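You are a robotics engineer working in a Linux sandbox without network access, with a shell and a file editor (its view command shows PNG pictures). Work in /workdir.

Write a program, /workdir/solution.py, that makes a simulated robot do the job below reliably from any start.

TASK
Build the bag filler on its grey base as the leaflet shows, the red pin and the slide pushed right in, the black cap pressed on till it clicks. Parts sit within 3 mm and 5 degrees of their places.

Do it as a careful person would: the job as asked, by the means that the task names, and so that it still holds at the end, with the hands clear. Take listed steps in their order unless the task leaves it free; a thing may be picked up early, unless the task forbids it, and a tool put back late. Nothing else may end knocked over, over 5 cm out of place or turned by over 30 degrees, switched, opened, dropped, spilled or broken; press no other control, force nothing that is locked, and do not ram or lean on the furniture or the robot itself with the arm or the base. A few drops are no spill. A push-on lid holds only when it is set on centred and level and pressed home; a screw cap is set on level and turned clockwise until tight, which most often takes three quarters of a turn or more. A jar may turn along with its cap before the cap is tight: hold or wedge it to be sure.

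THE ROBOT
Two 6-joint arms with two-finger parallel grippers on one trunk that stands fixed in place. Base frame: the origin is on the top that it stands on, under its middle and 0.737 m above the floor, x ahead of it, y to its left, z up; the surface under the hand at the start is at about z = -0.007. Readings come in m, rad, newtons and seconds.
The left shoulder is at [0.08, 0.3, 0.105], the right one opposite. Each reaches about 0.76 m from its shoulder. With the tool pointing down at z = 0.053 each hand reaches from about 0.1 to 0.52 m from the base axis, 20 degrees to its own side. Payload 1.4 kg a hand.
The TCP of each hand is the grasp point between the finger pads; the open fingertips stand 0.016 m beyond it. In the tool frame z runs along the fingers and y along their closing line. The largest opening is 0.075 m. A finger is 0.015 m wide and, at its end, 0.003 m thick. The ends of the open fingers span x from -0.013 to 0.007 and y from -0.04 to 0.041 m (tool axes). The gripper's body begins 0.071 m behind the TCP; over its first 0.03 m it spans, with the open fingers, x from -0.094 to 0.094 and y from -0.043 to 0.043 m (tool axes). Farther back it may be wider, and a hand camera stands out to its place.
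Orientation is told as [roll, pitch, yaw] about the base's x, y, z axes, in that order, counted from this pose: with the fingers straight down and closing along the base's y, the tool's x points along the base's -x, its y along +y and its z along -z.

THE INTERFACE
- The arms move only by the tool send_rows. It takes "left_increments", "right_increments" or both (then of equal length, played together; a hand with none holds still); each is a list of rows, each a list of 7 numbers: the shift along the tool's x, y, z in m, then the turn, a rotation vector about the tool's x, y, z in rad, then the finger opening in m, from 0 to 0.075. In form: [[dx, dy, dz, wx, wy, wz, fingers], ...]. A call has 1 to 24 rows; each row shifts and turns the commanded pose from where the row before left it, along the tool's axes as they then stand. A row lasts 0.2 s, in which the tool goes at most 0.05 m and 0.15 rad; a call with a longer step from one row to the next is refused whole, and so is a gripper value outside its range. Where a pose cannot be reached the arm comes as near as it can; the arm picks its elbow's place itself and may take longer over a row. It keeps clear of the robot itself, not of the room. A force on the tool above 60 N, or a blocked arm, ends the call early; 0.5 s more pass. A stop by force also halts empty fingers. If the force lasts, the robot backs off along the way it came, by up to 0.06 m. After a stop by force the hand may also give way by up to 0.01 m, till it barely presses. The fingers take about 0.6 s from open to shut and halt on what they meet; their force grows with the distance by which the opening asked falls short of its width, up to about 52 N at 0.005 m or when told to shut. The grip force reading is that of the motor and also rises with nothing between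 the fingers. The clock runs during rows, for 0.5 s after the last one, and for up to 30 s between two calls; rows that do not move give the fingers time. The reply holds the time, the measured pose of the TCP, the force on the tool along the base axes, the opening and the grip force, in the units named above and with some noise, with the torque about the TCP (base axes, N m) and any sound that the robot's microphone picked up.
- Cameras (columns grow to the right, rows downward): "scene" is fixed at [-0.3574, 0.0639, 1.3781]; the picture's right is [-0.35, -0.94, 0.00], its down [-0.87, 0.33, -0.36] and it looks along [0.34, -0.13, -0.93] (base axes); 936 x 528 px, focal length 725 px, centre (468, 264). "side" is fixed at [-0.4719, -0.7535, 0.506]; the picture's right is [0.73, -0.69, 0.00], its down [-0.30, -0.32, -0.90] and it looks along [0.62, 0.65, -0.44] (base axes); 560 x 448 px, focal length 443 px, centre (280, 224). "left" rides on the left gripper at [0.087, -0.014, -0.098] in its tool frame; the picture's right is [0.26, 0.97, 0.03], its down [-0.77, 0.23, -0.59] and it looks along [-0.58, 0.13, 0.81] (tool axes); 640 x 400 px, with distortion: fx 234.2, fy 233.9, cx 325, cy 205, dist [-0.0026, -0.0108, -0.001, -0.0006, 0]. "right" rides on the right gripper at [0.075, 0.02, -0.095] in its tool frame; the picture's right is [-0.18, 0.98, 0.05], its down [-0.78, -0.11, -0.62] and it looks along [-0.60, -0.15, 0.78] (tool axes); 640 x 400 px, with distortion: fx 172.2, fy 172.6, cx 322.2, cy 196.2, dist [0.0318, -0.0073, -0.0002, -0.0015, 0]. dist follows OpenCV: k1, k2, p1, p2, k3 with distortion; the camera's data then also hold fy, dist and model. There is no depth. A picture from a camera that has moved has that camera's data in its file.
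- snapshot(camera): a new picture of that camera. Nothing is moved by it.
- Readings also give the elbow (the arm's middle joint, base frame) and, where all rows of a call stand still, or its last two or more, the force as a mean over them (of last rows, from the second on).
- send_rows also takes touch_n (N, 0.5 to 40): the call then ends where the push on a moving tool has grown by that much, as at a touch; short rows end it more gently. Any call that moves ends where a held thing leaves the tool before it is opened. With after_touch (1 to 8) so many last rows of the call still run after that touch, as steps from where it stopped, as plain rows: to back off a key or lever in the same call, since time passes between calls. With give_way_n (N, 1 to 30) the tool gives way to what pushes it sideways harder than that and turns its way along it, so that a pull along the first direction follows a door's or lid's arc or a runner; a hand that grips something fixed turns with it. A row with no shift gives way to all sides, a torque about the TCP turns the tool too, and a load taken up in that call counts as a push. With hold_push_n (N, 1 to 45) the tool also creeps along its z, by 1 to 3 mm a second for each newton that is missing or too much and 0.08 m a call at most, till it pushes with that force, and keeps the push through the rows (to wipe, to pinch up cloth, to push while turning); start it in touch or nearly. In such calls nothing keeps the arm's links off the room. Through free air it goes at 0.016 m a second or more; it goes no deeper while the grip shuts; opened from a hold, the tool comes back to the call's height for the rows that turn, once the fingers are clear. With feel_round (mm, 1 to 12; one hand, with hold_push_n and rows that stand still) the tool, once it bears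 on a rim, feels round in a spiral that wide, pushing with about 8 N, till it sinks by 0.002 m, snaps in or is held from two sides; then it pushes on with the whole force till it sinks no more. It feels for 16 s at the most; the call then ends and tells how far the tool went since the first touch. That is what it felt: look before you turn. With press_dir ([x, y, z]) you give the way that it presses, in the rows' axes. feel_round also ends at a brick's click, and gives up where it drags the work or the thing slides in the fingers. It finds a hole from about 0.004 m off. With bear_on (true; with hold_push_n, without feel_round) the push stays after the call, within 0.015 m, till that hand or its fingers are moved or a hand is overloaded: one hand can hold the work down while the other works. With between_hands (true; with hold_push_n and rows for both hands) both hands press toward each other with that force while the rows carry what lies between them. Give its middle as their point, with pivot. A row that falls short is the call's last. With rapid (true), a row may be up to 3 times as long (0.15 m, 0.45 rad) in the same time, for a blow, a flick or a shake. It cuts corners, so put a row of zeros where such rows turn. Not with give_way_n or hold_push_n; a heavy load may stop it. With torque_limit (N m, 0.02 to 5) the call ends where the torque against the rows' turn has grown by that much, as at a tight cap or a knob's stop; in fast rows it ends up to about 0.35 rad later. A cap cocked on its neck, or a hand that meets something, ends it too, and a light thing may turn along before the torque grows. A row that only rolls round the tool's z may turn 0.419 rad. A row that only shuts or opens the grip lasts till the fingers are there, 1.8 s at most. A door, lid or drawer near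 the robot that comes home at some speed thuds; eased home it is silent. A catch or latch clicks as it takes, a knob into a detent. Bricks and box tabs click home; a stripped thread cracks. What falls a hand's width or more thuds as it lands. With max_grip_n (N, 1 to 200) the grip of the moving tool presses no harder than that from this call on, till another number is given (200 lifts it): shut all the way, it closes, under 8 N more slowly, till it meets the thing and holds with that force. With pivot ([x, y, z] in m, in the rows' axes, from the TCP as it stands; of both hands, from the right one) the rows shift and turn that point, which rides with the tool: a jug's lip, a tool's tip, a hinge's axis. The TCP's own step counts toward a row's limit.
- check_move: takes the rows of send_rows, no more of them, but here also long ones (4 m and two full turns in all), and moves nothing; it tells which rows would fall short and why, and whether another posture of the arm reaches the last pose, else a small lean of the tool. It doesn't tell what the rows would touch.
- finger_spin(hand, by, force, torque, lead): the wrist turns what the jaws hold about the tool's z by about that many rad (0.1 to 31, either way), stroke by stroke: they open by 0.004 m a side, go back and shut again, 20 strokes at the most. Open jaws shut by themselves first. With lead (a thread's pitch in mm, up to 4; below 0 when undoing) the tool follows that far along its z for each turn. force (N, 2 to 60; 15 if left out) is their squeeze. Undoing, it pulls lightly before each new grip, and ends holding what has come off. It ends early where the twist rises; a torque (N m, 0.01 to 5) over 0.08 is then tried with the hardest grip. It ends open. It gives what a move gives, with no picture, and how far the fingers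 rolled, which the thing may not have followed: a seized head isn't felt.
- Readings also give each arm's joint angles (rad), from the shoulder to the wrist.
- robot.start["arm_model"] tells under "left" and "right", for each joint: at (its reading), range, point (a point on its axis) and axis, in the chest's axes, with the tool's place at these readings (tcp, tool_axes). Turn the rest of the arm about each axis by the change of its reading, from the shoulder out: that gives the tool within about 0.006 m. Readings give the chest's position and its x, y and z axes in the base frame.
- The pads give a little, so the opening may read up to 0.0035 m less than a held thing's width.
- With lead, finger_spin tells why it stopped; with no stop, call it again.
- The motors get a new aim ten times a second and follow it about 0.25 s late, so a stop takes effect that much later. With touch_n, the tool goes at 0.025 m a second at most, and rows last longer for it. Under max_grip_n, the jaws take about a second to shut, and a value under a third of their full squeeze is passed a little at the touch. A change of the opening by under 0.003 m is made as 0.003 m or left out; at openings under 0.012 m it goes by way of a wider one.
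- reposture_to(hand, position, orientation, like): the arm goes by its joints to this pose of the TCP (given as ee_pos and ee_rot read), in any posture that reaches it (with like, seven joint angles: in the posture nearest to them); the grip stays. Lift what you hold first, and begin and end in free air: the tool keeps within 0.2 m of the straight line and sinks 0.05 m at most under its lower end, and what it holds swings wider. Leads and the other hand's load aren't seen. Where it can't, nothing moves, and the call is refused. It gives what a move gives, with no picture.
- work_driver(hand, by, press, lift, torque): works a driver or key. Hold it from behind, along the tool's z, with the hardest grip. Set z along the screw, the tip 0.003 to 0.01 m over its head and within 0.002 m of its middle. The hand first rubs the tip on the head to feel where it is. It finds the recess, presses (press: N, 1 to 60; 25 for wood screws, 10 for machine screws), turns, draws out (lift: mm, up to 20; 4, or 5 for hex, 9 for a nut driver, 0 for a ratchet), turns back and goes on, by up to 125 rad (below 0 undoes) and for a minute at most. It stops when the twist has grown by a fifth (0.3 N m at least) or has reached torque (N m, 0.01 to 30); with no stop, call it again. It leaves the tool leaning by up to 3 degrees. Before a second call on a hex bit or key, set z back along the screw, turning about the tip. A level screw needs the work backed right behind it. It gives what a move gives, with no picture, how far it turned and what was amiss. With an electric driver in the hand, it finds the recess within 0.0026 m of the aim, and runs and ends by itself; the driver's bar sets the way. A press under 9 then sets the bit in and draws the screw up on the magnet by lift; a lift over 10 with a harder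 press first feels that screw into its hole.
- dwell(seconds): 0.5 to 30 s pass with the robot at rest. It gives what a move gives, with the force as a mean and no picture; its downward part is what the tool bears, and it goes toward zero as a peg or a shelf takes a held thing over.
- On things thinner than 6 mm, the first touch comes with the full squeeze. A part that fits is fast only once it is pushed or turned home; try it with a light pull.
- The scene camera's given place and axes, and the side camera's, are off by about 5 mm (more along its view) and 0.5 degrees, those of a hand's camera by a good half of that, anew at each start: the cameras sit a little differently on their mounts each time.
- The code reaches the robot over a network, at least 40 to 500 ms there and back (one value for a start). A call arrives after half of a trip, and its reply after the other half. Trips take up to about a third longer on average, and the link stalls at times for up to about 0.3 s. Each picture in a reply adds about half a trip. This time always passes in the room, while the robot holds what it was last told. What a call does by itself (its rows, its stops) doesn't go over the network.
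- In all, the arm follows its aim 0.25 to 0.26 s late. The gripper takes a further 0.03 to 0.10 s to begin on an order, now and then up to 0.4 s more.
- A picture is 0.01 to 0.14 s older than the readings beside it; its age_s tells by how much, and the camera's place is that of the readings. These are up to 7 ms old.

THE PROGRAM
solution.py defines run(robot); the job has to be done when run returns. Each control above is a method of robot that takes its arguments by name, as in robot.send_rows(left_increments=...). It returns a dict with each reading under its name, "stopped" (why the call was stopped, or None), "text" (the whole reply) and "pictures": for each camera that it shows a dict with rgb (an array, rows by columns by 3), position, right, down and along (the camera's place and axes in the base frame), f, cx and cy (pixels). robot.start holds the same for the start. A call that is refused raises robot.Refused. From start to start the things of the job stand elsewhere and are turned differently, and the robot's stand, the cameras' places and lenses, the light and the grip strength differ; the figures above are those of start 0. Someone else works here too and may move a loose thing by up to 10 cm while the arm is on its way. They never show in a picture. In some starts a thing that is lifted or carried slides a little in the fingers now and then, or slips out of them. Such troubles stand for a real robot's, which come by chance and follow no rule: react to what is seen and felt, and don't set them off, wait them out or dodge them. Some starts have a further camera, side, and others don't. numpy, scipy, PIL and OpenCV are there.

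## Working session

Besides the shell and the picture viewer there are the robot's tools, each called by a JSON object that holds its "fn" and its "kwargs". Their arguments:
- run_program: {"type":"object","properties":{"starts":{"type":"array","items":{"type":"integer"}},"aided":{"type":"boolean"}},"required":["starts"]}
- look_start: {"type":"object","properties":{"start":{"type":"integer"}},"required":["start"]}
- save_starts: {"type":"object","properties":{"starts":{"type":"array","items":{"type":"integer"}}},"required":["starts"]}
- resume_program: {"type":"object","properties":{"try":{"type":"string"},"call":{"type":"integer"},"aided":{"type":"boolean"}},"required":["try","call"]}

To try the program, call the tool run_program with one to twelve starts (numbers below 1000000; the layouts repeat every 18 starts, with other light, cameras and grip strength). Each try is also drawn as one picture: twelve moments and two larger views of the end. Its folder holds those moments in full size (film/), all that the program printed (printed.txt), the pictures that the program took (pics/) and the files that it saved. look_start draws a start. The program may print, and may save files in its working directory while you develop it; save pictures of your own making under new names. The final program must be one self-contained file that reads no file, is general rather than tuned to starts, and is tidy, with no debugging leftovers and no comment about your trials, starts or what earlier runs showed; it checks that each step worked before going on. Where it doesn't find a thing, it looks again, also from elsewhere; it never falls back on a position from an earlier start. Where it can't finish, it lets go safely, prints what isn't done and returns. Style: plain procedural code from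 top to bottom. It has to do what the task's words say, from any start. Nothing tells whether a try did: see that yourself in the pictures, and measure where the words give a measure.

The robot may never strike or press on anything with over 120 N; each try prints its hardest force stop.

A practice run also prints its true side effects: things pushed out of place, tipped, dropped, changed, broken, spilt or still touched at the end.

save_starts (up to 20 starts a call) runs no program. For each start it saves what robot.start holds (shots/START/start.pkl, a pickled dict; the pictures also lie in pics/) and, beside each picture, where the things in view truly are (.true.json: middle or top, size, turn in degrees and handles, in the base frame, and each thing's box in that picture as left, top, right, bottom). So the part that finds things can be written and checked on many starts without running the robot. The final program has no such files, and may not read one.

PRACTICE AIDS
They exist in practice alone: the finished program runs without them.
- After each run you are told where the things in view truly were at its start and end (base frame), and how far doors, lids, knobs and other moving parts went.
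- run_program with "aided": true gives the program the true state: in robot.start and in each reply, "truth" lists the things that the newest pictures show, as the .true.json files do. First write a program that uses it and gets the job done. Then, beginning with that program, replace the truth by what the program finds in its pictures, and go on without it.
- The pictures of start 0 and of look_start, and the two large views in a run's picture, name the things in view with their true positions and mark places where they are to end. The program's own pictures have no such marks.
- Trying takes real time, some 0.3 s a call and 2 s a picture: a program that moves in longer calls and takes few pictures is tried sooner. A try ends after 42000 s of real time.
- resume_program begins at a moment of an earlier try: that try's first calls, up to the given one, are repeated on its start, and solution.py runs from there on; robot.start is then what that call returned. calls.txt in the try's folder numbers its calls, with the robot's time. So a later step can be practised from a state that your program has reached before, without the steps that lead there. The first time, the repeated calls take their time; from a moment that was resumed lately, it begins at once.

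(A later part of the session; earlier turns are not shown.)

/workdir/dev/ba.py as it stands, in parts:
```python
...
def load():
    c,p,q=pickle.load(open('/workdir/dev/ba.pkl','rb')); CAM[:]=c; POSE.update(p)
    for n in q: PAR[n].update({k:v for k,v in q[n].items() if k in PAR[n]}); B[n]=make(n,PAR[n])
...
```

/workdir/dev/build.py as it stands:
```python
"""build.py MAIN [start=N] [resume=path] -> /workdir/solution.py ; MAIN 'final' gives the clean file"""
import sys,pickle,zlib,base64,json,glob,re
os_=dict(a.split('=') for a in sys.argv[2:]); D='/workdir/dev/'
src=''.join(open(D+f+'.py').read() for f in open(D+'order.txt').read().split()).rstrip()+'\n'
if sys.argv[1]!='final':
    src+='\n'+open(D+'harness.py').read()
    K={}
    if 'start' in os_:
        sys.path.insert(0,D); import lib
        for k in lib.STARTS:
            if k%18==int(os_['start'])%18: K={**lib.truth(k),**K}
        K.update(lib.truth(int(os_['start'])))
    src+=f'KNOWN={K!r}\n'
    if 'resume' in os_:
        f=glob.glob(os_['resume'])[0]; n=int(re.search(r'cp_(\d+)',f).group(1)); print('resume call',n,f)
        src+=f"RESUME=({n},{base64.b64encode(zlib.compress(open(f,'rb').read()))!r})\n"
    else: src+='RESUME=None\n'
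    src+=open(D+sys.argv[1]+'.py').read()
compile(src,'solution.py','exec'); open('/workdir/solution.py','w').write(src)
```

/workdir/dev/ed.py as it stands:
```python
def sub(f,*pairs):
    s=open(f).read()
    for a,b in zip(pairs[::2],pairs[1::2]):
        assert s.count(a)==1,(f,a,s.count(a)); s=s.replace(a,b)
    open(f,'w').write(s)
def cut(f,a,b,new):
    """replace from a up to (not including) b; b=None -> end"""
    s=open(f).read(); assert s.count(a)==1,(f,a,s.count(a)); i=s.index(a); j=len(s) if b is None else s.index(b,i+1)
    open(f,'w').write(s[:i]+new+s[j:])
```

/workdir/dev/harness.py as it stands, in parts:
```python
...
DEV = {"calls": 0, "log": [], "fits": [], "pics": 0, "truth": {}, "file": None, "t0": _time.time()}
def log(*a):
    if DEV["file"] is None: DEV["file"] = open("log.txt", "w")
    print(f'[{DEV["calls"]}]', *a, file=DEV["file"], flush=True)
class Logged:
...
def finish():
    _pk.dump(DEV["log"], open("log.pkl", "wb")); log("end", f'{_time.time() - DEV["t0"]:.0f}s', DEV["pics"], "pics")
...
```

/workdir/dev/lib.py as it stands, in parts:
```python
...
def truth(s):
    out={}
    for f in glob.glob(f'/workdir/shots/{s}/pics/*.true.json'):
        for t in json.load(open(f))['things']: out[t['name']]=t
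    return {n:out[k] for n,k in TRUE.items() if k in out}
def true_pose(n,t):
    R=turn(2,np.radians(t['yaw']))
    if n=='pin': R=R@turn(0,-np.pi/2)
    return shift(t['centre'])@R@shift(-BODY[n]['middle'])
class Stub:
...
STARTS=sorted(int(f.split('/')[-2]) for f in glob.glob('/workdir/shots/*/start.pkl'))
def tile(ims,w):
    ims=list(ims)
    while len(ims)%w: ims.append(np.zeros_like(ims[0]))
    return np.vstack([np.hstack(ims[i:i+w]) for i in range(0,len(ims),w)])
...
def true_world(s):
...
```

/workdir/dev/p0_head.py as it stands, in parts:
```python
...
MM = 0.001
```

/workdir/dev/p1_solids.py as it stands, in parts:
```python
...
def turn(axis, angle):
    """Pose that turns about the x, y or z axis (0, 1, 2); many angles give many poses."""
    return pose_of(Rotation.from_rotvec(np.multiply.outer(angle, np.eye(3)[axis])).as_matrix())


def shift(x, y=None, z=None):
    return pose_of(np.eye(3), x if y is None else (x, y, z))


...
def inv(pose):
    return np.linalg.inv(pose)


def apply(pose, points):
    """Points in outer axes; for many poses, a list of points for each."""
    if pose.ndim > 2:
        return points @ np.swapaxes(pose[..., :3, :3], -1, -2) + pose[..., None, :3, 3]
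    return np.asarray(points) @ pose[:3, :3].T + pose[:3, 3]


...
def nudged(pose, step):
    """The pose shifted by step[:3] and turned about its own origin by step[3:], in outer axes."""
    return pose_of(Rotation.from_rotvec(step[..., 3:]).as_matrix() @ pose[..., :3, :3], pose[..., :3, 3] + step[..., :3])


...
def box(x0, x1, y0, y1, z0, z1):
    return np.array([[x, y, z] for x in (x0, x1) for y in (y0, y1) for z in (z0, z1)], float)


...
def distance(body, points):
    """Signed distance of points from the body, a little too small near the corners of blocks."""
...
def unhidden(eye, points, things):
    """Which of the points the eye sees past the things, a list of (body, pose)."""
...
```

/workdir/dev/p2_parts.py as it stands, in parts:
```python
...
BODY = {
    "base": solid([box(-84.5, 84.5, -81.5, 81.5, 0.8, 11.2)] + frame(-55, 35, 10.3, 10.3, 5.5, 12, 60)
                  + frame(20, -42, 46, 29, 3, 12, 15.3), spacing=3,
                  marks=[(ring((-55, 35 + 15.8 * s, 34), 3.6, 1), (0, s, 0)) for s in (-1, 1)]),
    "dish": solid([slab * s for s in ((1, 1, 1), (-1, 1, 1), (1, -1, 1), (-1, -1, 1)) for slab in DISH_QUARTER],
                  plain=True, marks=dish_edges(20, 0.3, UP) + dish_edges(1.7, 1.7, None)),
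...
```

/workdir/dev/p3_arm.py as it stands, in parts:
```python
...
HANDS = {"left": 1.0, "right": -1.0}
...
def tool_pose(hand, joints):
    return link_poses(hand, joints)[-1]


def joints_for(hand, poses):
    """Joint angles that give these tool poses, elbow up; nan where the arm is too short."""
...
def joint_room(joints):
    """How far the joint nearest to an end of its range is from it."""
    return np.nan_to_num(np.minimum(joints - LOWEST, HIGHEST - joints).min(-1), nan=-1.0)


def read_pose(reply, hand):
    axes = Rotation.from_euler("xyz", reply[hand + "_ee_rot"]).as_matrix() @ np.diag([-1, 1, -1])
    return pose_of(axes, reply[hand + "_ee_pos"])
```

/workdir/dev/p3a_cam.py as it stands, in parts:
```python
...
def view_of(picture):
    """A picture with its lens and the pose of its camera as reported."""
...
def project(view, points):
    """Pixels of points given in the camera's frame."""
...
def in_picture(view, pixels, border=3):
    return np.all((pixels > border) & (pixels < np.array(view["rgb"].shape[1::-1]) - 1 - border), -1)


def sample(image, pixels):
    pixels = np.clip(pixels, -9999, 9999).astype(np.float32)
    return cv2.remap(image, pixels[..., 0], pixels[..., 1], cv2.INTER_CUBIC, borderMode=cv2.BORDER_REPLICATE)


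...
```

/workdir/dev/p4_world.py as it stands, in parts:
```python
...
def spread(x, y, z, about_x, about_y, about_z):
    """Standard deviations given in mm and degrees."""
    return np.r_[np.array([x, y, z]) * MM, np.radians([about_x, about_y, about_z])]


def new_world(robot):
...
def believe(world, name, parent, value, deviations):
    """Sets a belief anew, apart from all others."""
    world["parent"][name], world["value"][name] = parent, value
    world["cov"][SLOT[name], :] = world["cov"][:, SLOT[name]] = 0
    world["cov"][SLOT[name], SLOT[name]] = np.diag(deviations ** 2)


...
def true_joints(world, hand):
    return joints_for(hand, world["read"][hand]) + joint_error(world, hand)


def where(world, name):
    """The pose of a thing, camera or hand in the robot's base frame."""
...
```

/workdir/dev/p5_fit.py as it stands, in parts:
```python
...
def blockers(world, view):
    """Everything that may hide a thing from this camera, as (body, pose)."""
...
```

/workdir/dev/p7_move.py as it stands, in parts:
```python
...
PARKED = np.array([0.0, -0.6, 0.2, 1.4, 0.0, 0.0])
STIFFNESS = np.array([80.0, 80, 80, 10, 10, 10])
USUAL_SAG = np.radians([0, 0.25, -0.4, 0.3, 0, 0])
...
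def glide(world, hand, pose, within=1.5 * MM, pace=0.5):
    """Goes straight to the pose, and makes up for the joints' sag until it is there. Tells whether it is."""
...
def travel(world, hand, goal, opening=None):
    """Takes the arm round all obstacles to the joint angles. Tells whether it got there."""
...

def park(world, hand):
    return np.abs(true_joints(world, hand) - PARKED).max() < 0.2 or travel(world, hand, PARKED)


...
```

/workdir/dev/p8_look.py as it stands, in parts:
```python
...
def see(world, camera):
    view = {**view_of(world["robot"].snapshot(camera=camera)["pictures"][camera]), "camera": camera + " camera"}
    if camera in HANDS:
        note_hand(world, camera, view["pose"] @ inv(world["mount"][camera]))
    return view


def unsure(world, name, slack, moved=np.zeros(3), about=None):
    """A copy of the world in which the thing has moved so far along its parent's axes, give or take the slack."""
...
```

View /workdir/v/a.png

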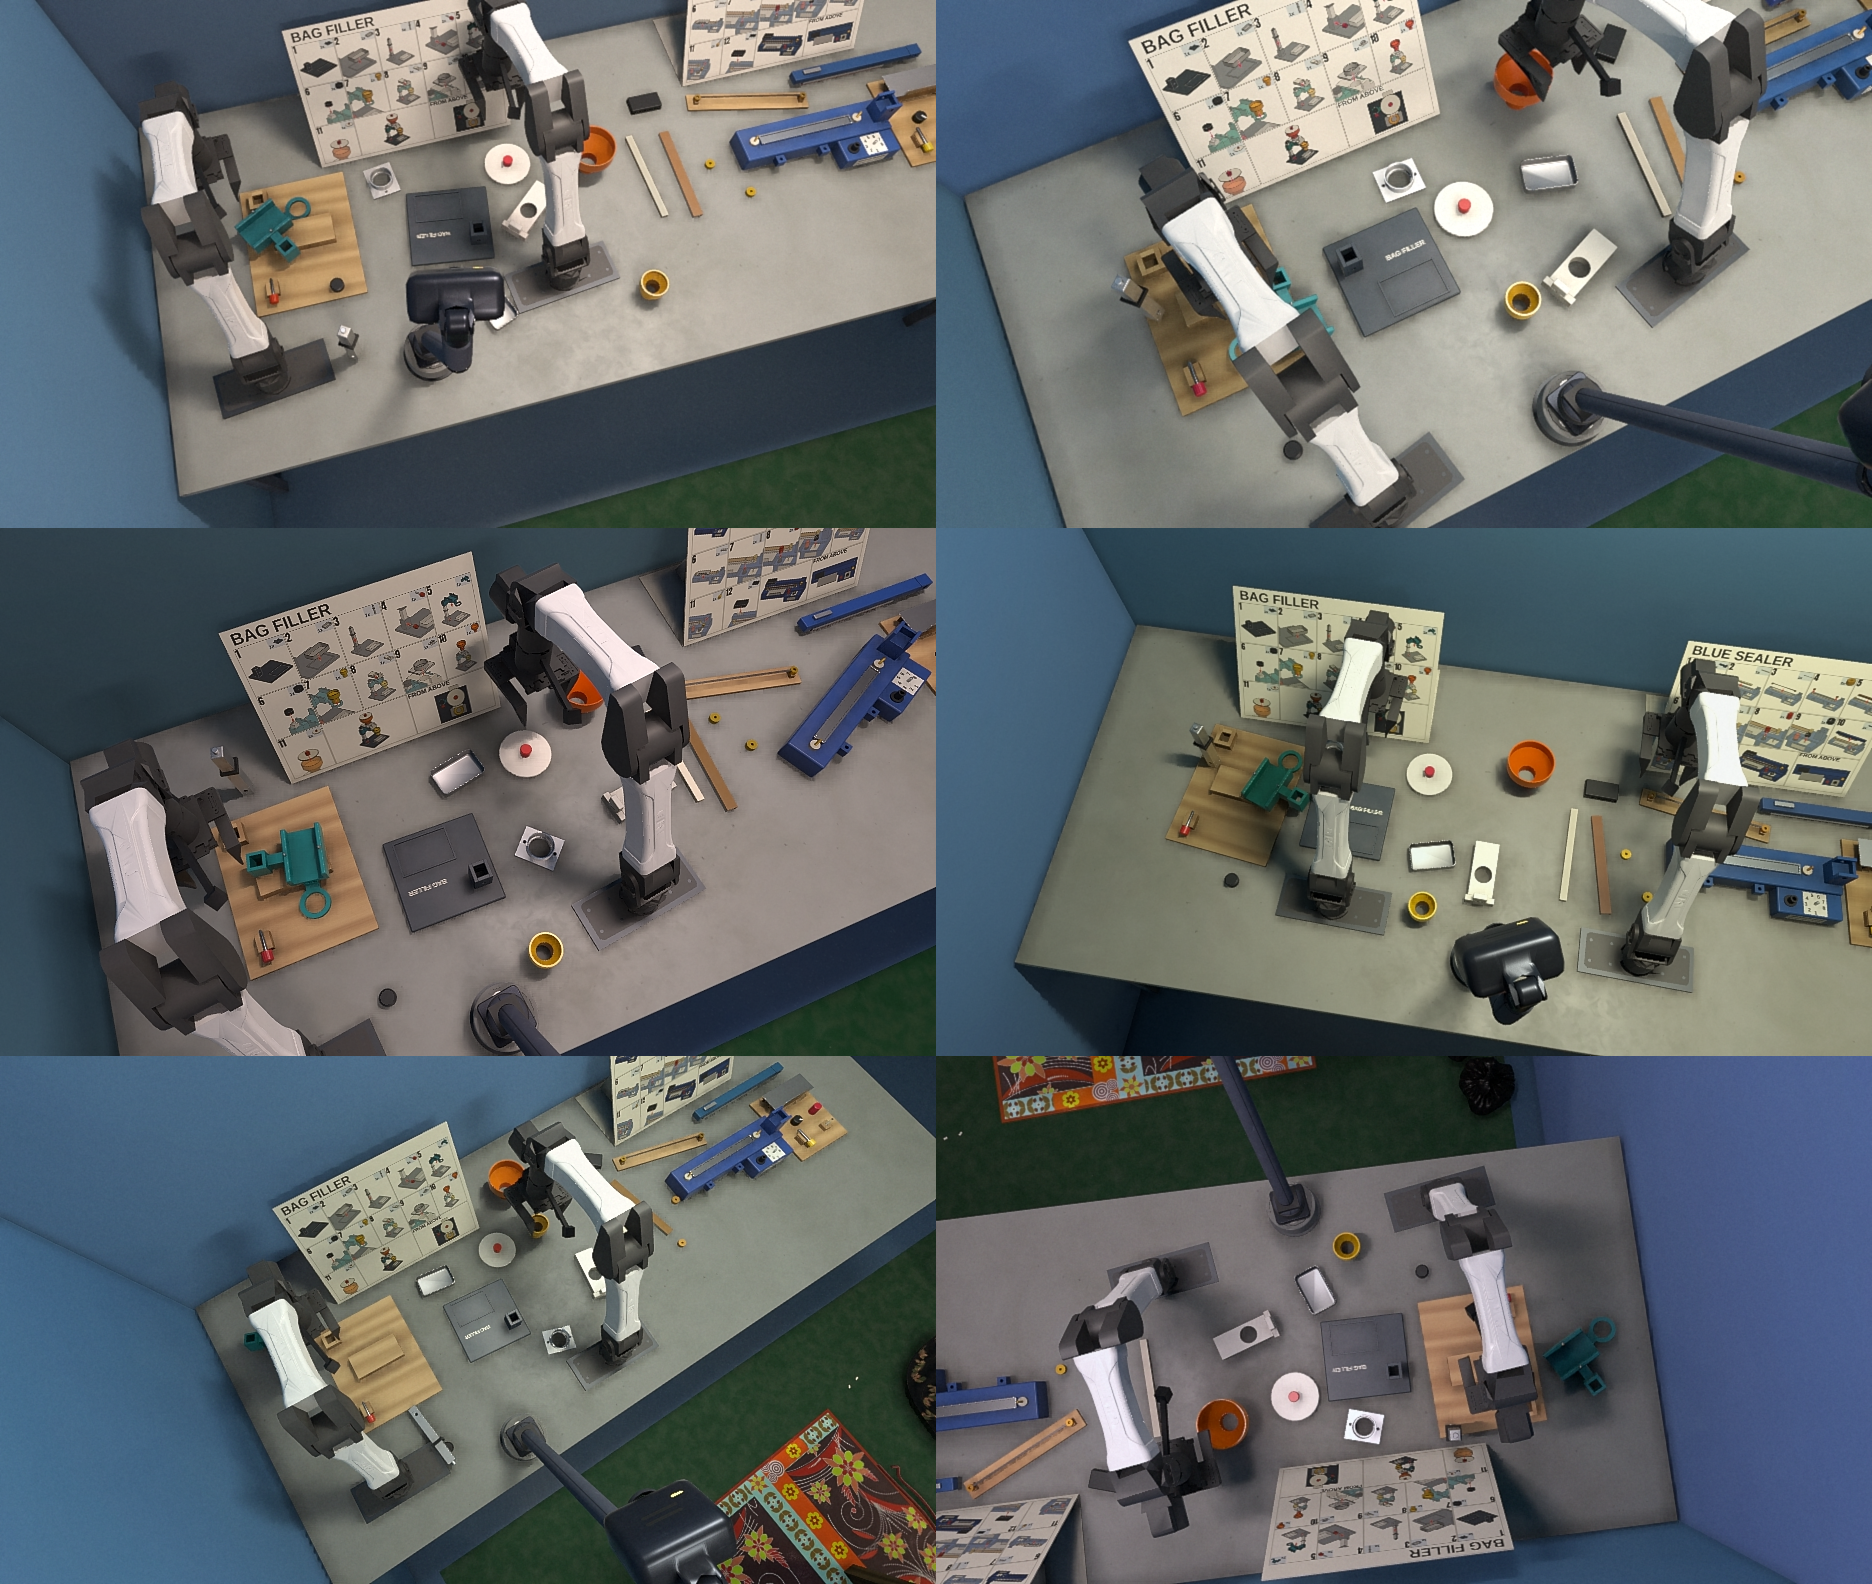

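```bash
cd /workdir/dev; cat > t.py <<'E'
from lib import *
P=np.array([[Stub(s).start[h+'_ee_pos'] for h in HANDS] for s in STARTS]); print(P.min(0),P.max(0))
w=new_world(Stub(0))
for q in ([0,-.6,.2,1.4,0,0],[0,-.3,.08,1.47,0,0],[0,-.15,-.02,1.47,0,0],[0,-.45,.18,1.47,0,0],[0,0,-.16,1.47,0,0],[0,.3,-.5,1.47,0,0]):
    T=tool_pose('left',np.array(q)); print(q,T[:3,3]*1e3,np.degrees(np.arccos(-T[2,2])),(T@w['mount']['left'])[:3,3]*1e3)
T=w['read']['left']
for up,t in ((.035,0),(.11,.33),(.12,.38)):
    q=joints_for('left',shift(0,0,up)@T@turn(1,-t)); print(q,joint_room(q))
for s in STARTS:
    T=truth(s)
    if 'leaflet' in T and s%18==s or s in (24,): 
        l=T.get('leaflet')
        if l: L=true_pose('leaflet',l); print(s,l['yaw'],apply(inv(L),np.array([T[n]['centre'] for n in ('base','board','hopper') if n in T]))[:,:2].ravel(), T['board']['yaw'] if 'board' in T else '')
print({(s,n,t['tilt']) for s in STARTS for n,t in truth(s).items() if t['tilt']>2 and n not in('pin','head')})
E
python3 t.py
```

```text
[[ 0.19  0.22  0.11]
 [ 0.39 -0.3   0.12]] [[ 0.4   0.63  0.14]
 [ 0.4  -0.3   0.13]]
[0, -0.6, 0.2, 1.4, 0, 0] [226.04 300.   247.58] 32.70422048691768 [ 99.37 284.17 282.85]
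[0, -0.3, 0.08, 1.47, 0, 0] [262.   300.   227.31] 18.38027560864708 [148.   284.17 292.83]
[0, -0.15, -0.02, 1.47, 0, 0] [293.75 300.   223.31] 15.515486632992983 [183.16 284.17 294.44]
[0, -0.45, 0.18, 1.47, 0, 0] [231.35 300.   225.98] 21.245064584301208 [114.22 284.17 285.72]
[0, 0, -0.16, 1.47, 0, 0] [331.76 300.   223.75] 14.94252883786217 [221.89 284.17 295.98]
[0, 0.3, -0.5, 1.47, 0, 0] [415.39 300.   222.14] 17.23436001838545 [302.72 284.17 289.92]
[-0.01  0.46 -0.41  1.54 -0.01 -0.01] -0.010771833429122468
[-0.01  0.21 -0.39  1.45 -0.   -0.01] 0.08357200408586474
[-0.01  0.17 -0.38  1.42 -0.   -0.01] 0.1054746819743626
0 -95.0 [ 0.02 -0.3  -0.28 -0.25  0.34 -0.24] -96.0
1 -80.0 [ 0.03 -0.33  0.37 -0.1 ] 
5 -96.0 [-0.01 -0.36 -0.26 -0.27  0.35 -0.15] -96.0
8 -98.0 [-0.02 -0.33 -0.3  -0.26  0.36 -0.22] -110.0
9 -88.0 [ 0.07 -0.29  0.43 -0.15] 
11 -90.0 [ 0.1  -0.32 -0.2  -0.28  0.32 -0.04] -91.0
{(29, 'column', 87), (47, 'column', 87), (101, 'column', 92), (11, 'column', 84), (119, 'column', 87)}
```

```bash
cd /workdir/dev; cat > t.py <<'E'
from lib import *
for s in STARTS:
    st=Stub(s).start
    if abs(st['left_ee_pos'][1]-.296)>.01 or abs(st['left_ee_pos'][0]-.395)>.01 or st['left_ee_pos'][2]>.125: print(s,st['left_ee_pos'],st['left_ee_rot'],joints_for('left',read_pose(st,'left')),truth(s).get('column',{}).get('centre'))
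E
python3 t.py
```

```text
7 [0.3873, 0.2205, 0.1252] [-0.005, 0.017, 0.0] [-0.21  0.44 -0.28  1.43 -0.01 -0.21] [0.415, 0.33, 0.083]
10 [0.1882, 0.6279, 0.1155] [0.009, 0.005, 0.004] [ 1.08  0.38 -0.16  1.34  0.01  1.08] [0.49, 0.605, 0.088]
11 [0.3962, 0.2957, 0.1292] [-0.007, 0.021, -0.002] [-0.01  0.45 -0.31  1.45 -0.01 -0.01] [0.11, 0.182, 0.012]
14 [0.1887, 0.6279, 0.1137] [0.005, 0.002, 0.004] [ 1.08  0.38 -0.15  1.34  0.    1.08] [0.457, 0.6, 0.078]
17 [0.1893, 0.6258, 0.1216] [0.023, -0.016, 0.003] [ 1.08  0.35 -0.15  1.34 -0.    1.08] [0.365, 0.39, 0.086]
24 [0.395, 0.2994, 0.138] [-0.005, 0.03, 0.01] [ 0.    0.46 -0.36  1.5  -0.01 -0.01] [0.376, 0.248, 0.08]
100 [0.188, 0.6276, 0.1154] [0.009, 0.005, 0.004] [ 1.08  0.37 -0.15  1.34  0.01  1.08] [0.49, 0.605, 0.088]
104 [0.1887, 0.6278, 0.1134] [0.005, 0.002, 0.003] [ 1.08  0.38 -0.15  1.34  0.    1.08] [0.457, 0.6, 0.078]
107 [0.188, 0.628, 0.1192] [0.025, -0.005, 0.006] [ 1.08  0.36 -0.15  1.34  0.01  1.08] [0.365, 0.39, 0.086]
115 [0.3873, 0.2203, 0.1252] [-0.005, 0.017, 0.0] [-0.21  0.44 -0.28  1.43 -0.01 -0.21] [0.415, 0.33, 0.083]
118 [0.1882, 0.6279, 0.1156] [0.009, 0.005, 0.003] [ 1.08  0.38 -0.16  1.35  0.01  1.08] [0.49, 0.605, 0.088]
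```

```bash
cd /workdir/dev; cat > t.py <<'E'
from lib import *
rng=np.random.default_rng(0); R={}
def inner(n):
    b=BODY[n]; p=rng.uniform(b['corners'].min(0),b['corners'].max(0),(6000,3)); d=distance(b,p); p=p[d<0.5*d.min()]; return p[:150]
IN={n:inner(n) for n in BODY}; IN['collar']=box(-9,9,-9,9,104,105)*MM
IN['leaflet']=np.array([(x,-96+124*t,265*t) for x in np.linspace(-190,190,12) for t in np.linspace(.05,.95,10)])*MM
IN['base']=np.array([(x,y,11) for x in np.linspace(-75,75,10) for y in np.linspace(-75,75,10)])*MM
G=np.array([(x,y,0) for x in np.arange(0,.5,.02) for y in np.arange(-.4,.45,.02)]); W=[]
def stats(w,v,key):
    cam=where(w,v['camera']); e=cam[:3,3]; B=blockers(w,v)
    def col(P,skip=None):
        px=project(v,apply(inv(cam),P)); ok=in_picture(v,px)&unhidden(e,P,[b for b in B if b[0] is not skip])
        return sample(v['rgb'],px[ok][None])[0] if ok.mean()>.5 or (skip is None and ok.sum()>20) else None
    t=col(G+[0,0,.002])
    if t is None: return
    t=np.median(t,0); R.setdefault((key,'table'),[]).append(np.r_[np.log(t).mean(),np.log(t[0]/t[1]),np.log(t[2]/t[1])])
    for n,P in IN.items():
        m='column' if n=='collar' else n
        c=col(apply(where(w,m),P),BODY[m])
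        if c is not None:
            l=np.log((np.median(c,0)+6)/(t+6)); R.setdefault((key,n),[]).append([l.max(),l[0]-l[1],l[2]-l[1]])
for s in STARTS:
    w=true_world(s); stats(w,{**view_of(w['robot'].start['pictures']['scene']),'camera':'scene camera'},'scene')
    for h in HANDS: stats(w,{**view_of(w['robot'].start['pictures'][h]),'camera':h+' camera'},'hand')
for n in ['table']+list(IN):
    print(f'{n:8}',' || '.join(f"{k} {len(R[k,n])} "+' '.join(str(np.percentile(np.array(R[k,n])[:,i],[0,50,100] if k=='scene' else [15,50,85]).round(1)) for i in range(3)) for k in ('scene','hand') if (k,n) in R))
E
python3 t.py
```

```text
table    scene 42 [4.4 4.8 5.1] [-0.1  0.   0.1] [-0.3 -0.1  0. ] || hand 86 [4.6 4.7 4.9] [-0.   0.   0.1] [-0.2 -0.1 -0. ]
base     scene 35 [-0.6 -0.2  0. ] [-0.1 -0.  -0. ] [0.1 0.1 0.2] || hand 6 [-0.4 -0.3 -0.2] [-0.1 -0.1 -0. ] [0.1 0.1 0.2]
dish     scene 34 [-0.2  0.4  0.9] [-0.1 -0.   0. ] [0.  0.1 0.2] || hand 27 [-0.3 -0.   0.5] [-0.1 -0.   0. ] [0.1 0.1 0.1]
column   scene 38 [-0.8 -0.3  0.7] [-0.1  0.   0.2] [-0.3  0.   0.1] || hand 13 [-0.4 -0.3 -0.1] [-0. -0.  0.] [-0.   0.1  0.2]
pin      scene 31 [-0.7  0.   0.4] [0.1 0.6 1.3] [-0.4 -0.2  0.4] || hand 18 [-0.1  0.2  0.4] [0.2 0.8 1.1] [-0.3  0.   0.2]
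head     scene 34 [-1.1 -0.3  0.2] [-1.2 -0.8 -0.5] [-0.1  0.1  0.4] || hand 27 [-0.7 -0.3  0.1] [-1.  -0.7 -0.5] [0.  0.1 0.3]
cap      scene 36 [-1.1 -0.6  0.3] [-0.1 -0.   0.1] [-0.   0.1  0.1] || hand 8 [-0.3  0.1  0.1] [-0. -0.  0.] [0.  0.  0.2]
spout    scene 40 [-0.4  0.   0.5] [-0.   0.1  0.3] [-1.5 -0.6  0. ] || hand 6 [-0.2 -0.2  0. ] [0.2 0.3 0.3] [-1.9 -0.9 -0.9]
slide    scene 38 [0.1 0.5 0.9] [-0.1  0.   0. ] [-0.   0.   0.1] || hand 5 [0.4 0.6 0.7] [0. 0. 0.] [-0.  0.  0.]
cover    scene 40 [-1.1  0.   0.5] [-0. -0.  0.] [-0.   0.   0.2] || hand 27 [-0.1 -0.   0.1] [-0. -0.  0.] [0.  0.  0.1]
hopper   scene 36 [-0.4  0.1  0.4] [0.3 0.6 1. ] [-1.7 -0.8 -0.3] || hand 41 [-0.1  0.1  0.2] [0.5 0.6 0.8] [-1.5 -0.9 -0.4]
lid      scene 42 [-0.1  0.5  0.7] [-0.1  0.   0.5] [-0.   0.   0.1] || hand 41 [0.1 0.5 0.6] [0.  0.2 0.8] [-0.1  0.   0.1]
board    scene 19 [-0.4  0.1  0.4] [0.1 0.2 0.3] [-0.4 -0.3 -0.2] || hand 14 [-0.4  0.2  0.5] [0.1 0.2 0.2] [-0.3 -0.2 -0.1]
leaflet  scene 41 [0.  0.3 0.5] [-0.  0.  0.] [-0.1 -0.   0.1] || hand 2 [0.4 0.4 0.4] [0. 0. 0.] [-0.  0.  0.]
collar   scene 38 [-2.  -0.3  0.4] [-0.1 -0.   0.2] [-0.2  0.   0.1] || hand 12 [-1.3 -0.7 -0.1] [-0. -0.  0.] [0.  0.1 0.2]
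```

```bash
cd /workdir/dev; df -h /workdir | tail -1; du -sh ../runs; python3 - <<'E'
from ed import *
sub('p7_move.py','''def park(world, hand):''','''def rise(world, hand):
    """Lifts the hand straight up over all loose things; it leans outward as far as the wrist needs."""
    start, joints = where(world, hand), true_joints(world, hand)
    lean = max(0.0, joints[1:4].sum() - 1.22) * np.array([np.sin(joints[0]), -np.cos(joints[0]), 0])
    return start[2, 3] > HIGH or glide(world, hand, nudged(start, np.r_[0, 0, HIGH - start[2, 3], lean]), 0.02)


def park(world, hand):''','''STIFFNESS =''','''LOOKOUT = np.array([0.0, -0.2, 0.0, 1.47, 0.0, 0.0])
HIGH = 0.22
STIFFNESS =''')
sub('p8_look.py','''    return view


def unsure''','''    return {**view, "read": dict(world["read"])}


def unsure''')
E
cat > m5.py <<'E'
def run(robot):
    robot = Logged(robot); DEV['nopics']=1
    try:
        w = new_world(robot); V=[]; TT={}
        def snap(c):
            v=see(w,c); V.append({**v,'rgb':cv2.imencode('.png',v['rgb'].astype('u1'))[1],'tone':None}); TT.update(DEV['truth'])
        snap('scene')
        for h in HANDS: log(rise(w,h))
        for sw in ((0,0),(-0.75,-0.65),(-1.5,-1.3),(0.7,0.75),(1.35,1.5)):
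            if sw[0]==0.7:
                L=true_pose('leaflet',TT['leaflet']) if 'leaflet' in TT else shift(np.array(TT['base']['centre'])*[1,1,0]+[.3,0,0])@turn(2,-1.65)
                believe(w,'leaflet','table',L,spread(1,1,1,1,1,1))
            for h,s in zip(HANDS,sw):
                if travel(w,h,LOOKOUT+[s,0,0,0,0,0]): snap(h)
                else: log('no',h,s)
            snap('scene')
        st={k:v for k,v in robot.start.items() if k!='truth'}
        _pk.dump((st,V,TT),open('survey.pkl','wb'))
    except Exception:
        import traceback; log(traceback.format_exc())
    finish()
E
python3 build.py m5
```

```text
/dev/vda        252G  2.0G   80G   3% /
308M	../runs
```

{"fn": "run_program", "kwargs": {"starts": [0,10], "aided": true}}

```text
start 0: the program ran to its end; ended at 39 s after 29 calls; force stops 0; side effects: none; picture: runs/016_start0/film.png
truly, at the start (base frame, m): filler base middle [0.242, -0.124, 0.023], turned 76.0 degrees; spill dish middle [0.046, -0.147, 0.003], turned 15.0 degrees; filler column middle [0.049, 0.138, 0.077], turned -128.0 degrees; red locking pin middle [0.223, 0.253, 0.017], turned -96.0 degrees; filler head middle [0.339, 0.193, 0.033], turned 24.0 degrees; bag spout middle [-0.031, -0.45, 0.02], turned -32.0 degrees; portion slide middle [0.215, -0.292, 0.014], turned -145.0 degrees; slide cover middle [0.392, -0.024, 0.004], turned 1.0 degrees; cracker hopper middle [0.276, -0.45, 0.035], turned -26.0 degrees; hopper lid middle [0.335, -0.289, 0.007], turned -90.0 degrees; column cap middle [0.194, 0.131, 0.008], turned 12.0 degrees; filler parts board middle [0.313, 0.173, 0.008], turned -96.0 degrees; filler leaflet middle [0.541, -0.133, 0.126], turned -95.0 degrees; insulating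 bar middle [0.206, -0.556, -0.001], turned -3.0 degrees; black arm grip middle [0.372, -0.63, 0.001], turned -97.0 degrees; jaw cover middle [0.187, -0.627, -0.002], turned -6.0 degrees
truly, at the end (base frame, m): filler base middle [0.242, -0.124, 0.023], turned 76.0 degrees; spill dish middle [0.046, -0.147, 0.003], turned 15.0 degrees; filler column middle [0.049, 0.138, 0.077], turned -128.0 degrees; red locking pin middle [0.223, 0.253, 0.017], turned -96.0 degrees; filler head middle [0.339, 0.193, 0.033], turned 24.0 degrees; bag spout middle [-0.031, -0.45, 0.02], turned -32.0 degrees; portion slide middle [0.215, -0.292, 0.014], turned -145.0 degrees; slide cover middle [0.392, -0.024, 0.004], turned 1.0 degrees; cracker hopper middle [0.276, -0.45, 0.035], turned -26.0 degrees; hopper lid middle [0.335, -0.289, 0.007], turned -90.0 degrees; column cap middle [0.194, 0.131, 0.008], turned 12.0 degrees; filler parts board middle [0.313, 0.173, 0.008], turned -96.0 degrees

start 10: the program ran to its end; ended at 36 s after 28 calls; force stops 0; side effects: none; picture: runs/016_start10/film.png
truly, at the start (base frame, m): filler base middle [0.32, 0.288, 0.026], turned -96.0 degrees; spill dish middle [0.456, 0.297, 0.006], turned -88.0 degrees; filler column middle [0.49, 0.605, 0.088], turned 106.0 degrees; red locking pin middle [0.287, 0.628, 0.02], turned -106.0 degrees; filler head middle [0.386, 0.476, 0.036], turned 71.0 degrees; bag spout middle [0.133, 0.199, 0.023], turned 104.0 degrees; portion slide middle [0.134, 0.062, 0.017], turned 9.0 degrees; slide cover middle [0.327, 0.028, 0.007], turned 51.0 degrees; cracker hopper middle [0.43, -0.094, 0.038], turned -71.0 degrees; hopper lid middle [0.443, 0.06, 0.01], turned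 -174.0 degrees; column cap middle [0.136, 0.474, 0.003], turned 160.0 degrees; black arm grip middle [0.502, -0.252, 0.004], turned -65.0 degrees; brass terminal nut middle [0.265, -0.303, 0.002], turned -104.0 degrees; heating element middle [0.375, -0.442, 0.018], turned -99.0 degrees; jaw cover middle [0.267, -0.254, 0.001], turned -1.0 degrees; element board middle [0.375, -0.442, 0.008], turned -99.0 degrees
truly, at the end (base frame, m): filler base middle [0.32, 0.288, 0.026], turned -96.0 degrees; spill dish middle [0.456, 0.297, 0.006], turned -88.0 degrees; filler column middle [0.49, 0.605, 0.088], turned 106.0 degrees; red locking pin middle [0.287, 0.628, 0.02], turned -106.0 degrees; filler head middle [0.386, 0.476, 0.036], turned 71.0 degrees; bag spout middle [0.133, 0.199, 0.023], turned 104.0 degrees; portion slide middle [0.134, 0.062, 0.017], turned 9.0 degrees; slide cover middle [0.327, 0.028, 0.007], turned 51.0 degrees; cracker hopper middle [0.43, -0.094, 0.038], turned -71.0 degrees; hopper lid middle [0.443, 0.06, 0.01], turned -174.0 degrees; column cap middle [0.136, 0.474, 0.003], turned 160.0 degrees; insulating bar middle [0.271, -0.184, 0.002], turned -6.0 degrees; jaw cover middle [0.267, -0.254, 0.001], turned -1.0 degrees; filler parts board middle [0.363, 0.533, 0.011], turned -106.0 degrees; brass terminal nut middle [0.265, -0.303, 0.002], turned -104.0 degrees; brass terminal nut middle [0.218, -0.352, 0.002], turned -53.0 degrees
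```

```bash
cd /workdir/dev; cat ../runs/016*/log.txt | cut -c1-200; cat >> lib.py <<'E'
def load_survey(s):
    st,V,T=pickle.load(open(glob.glob(f'/workdir/runs/*_start{s}/survey.pkl')[-1],'rb'))
    for v in V: v['rgb']=cv2.imdecode(v['rgb'],1).astype('f4'); v['tone']=np.sqrt(cv2.GaussianBlur(v['rgb'],(0,0),0.6)+8)*8
    r=Stub.__new__(Stub); r.start=st; return r,V,T
E
cat > t.py <<'E'
from lib import *
r,V,T=load_survey(10)
cv2.imwrite('../v/a.png',tile([cv2.resize(v['rgb'][...,::-1],(480,300),interpolation=cv2.INTER_AREA) for v in V[1:] if v['camera'][0]!='s' or v is V[3] or v is V[9]],4))
E
python3 t.py
```

```text
[2] True
[3] True
[21]     send_rows {} the left forearm leant on something, up to 5 N
[24]     send_rows {} the left forearm leant on something, up to 30 N | stopped in row 3 (left hand): the arm was blocked (hand on something outside); the commanded pose is now the measured one
[25]     send_rows {} the left forearm leant on something, up to 43 N | hardest press of base, trunk or arm so far: 32 N | stopped in row 4 (left hand): the arm was blocked (forearm on something outsi
[26]     send_rows {} left hand out of reach, approached as far as the arm can: row 1 (row 1: joint 4 at its end (1 is at the shoulder); short by 0.022 m and 0.087 rad) | hardest press of base, trunk 
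[26] no left 1.35
[27]     send_rows {} hardest press of base, trunk or arm so far: 32 N
[29] end 38s 15 pics
[2] True
[3] True
[28] end 36s 16 pics[ WARN:0@0.712] global loadsave.cpp:1063 imwrite_ Unsupported depth image for selected encoder is fallbacked to CV_8U.
```

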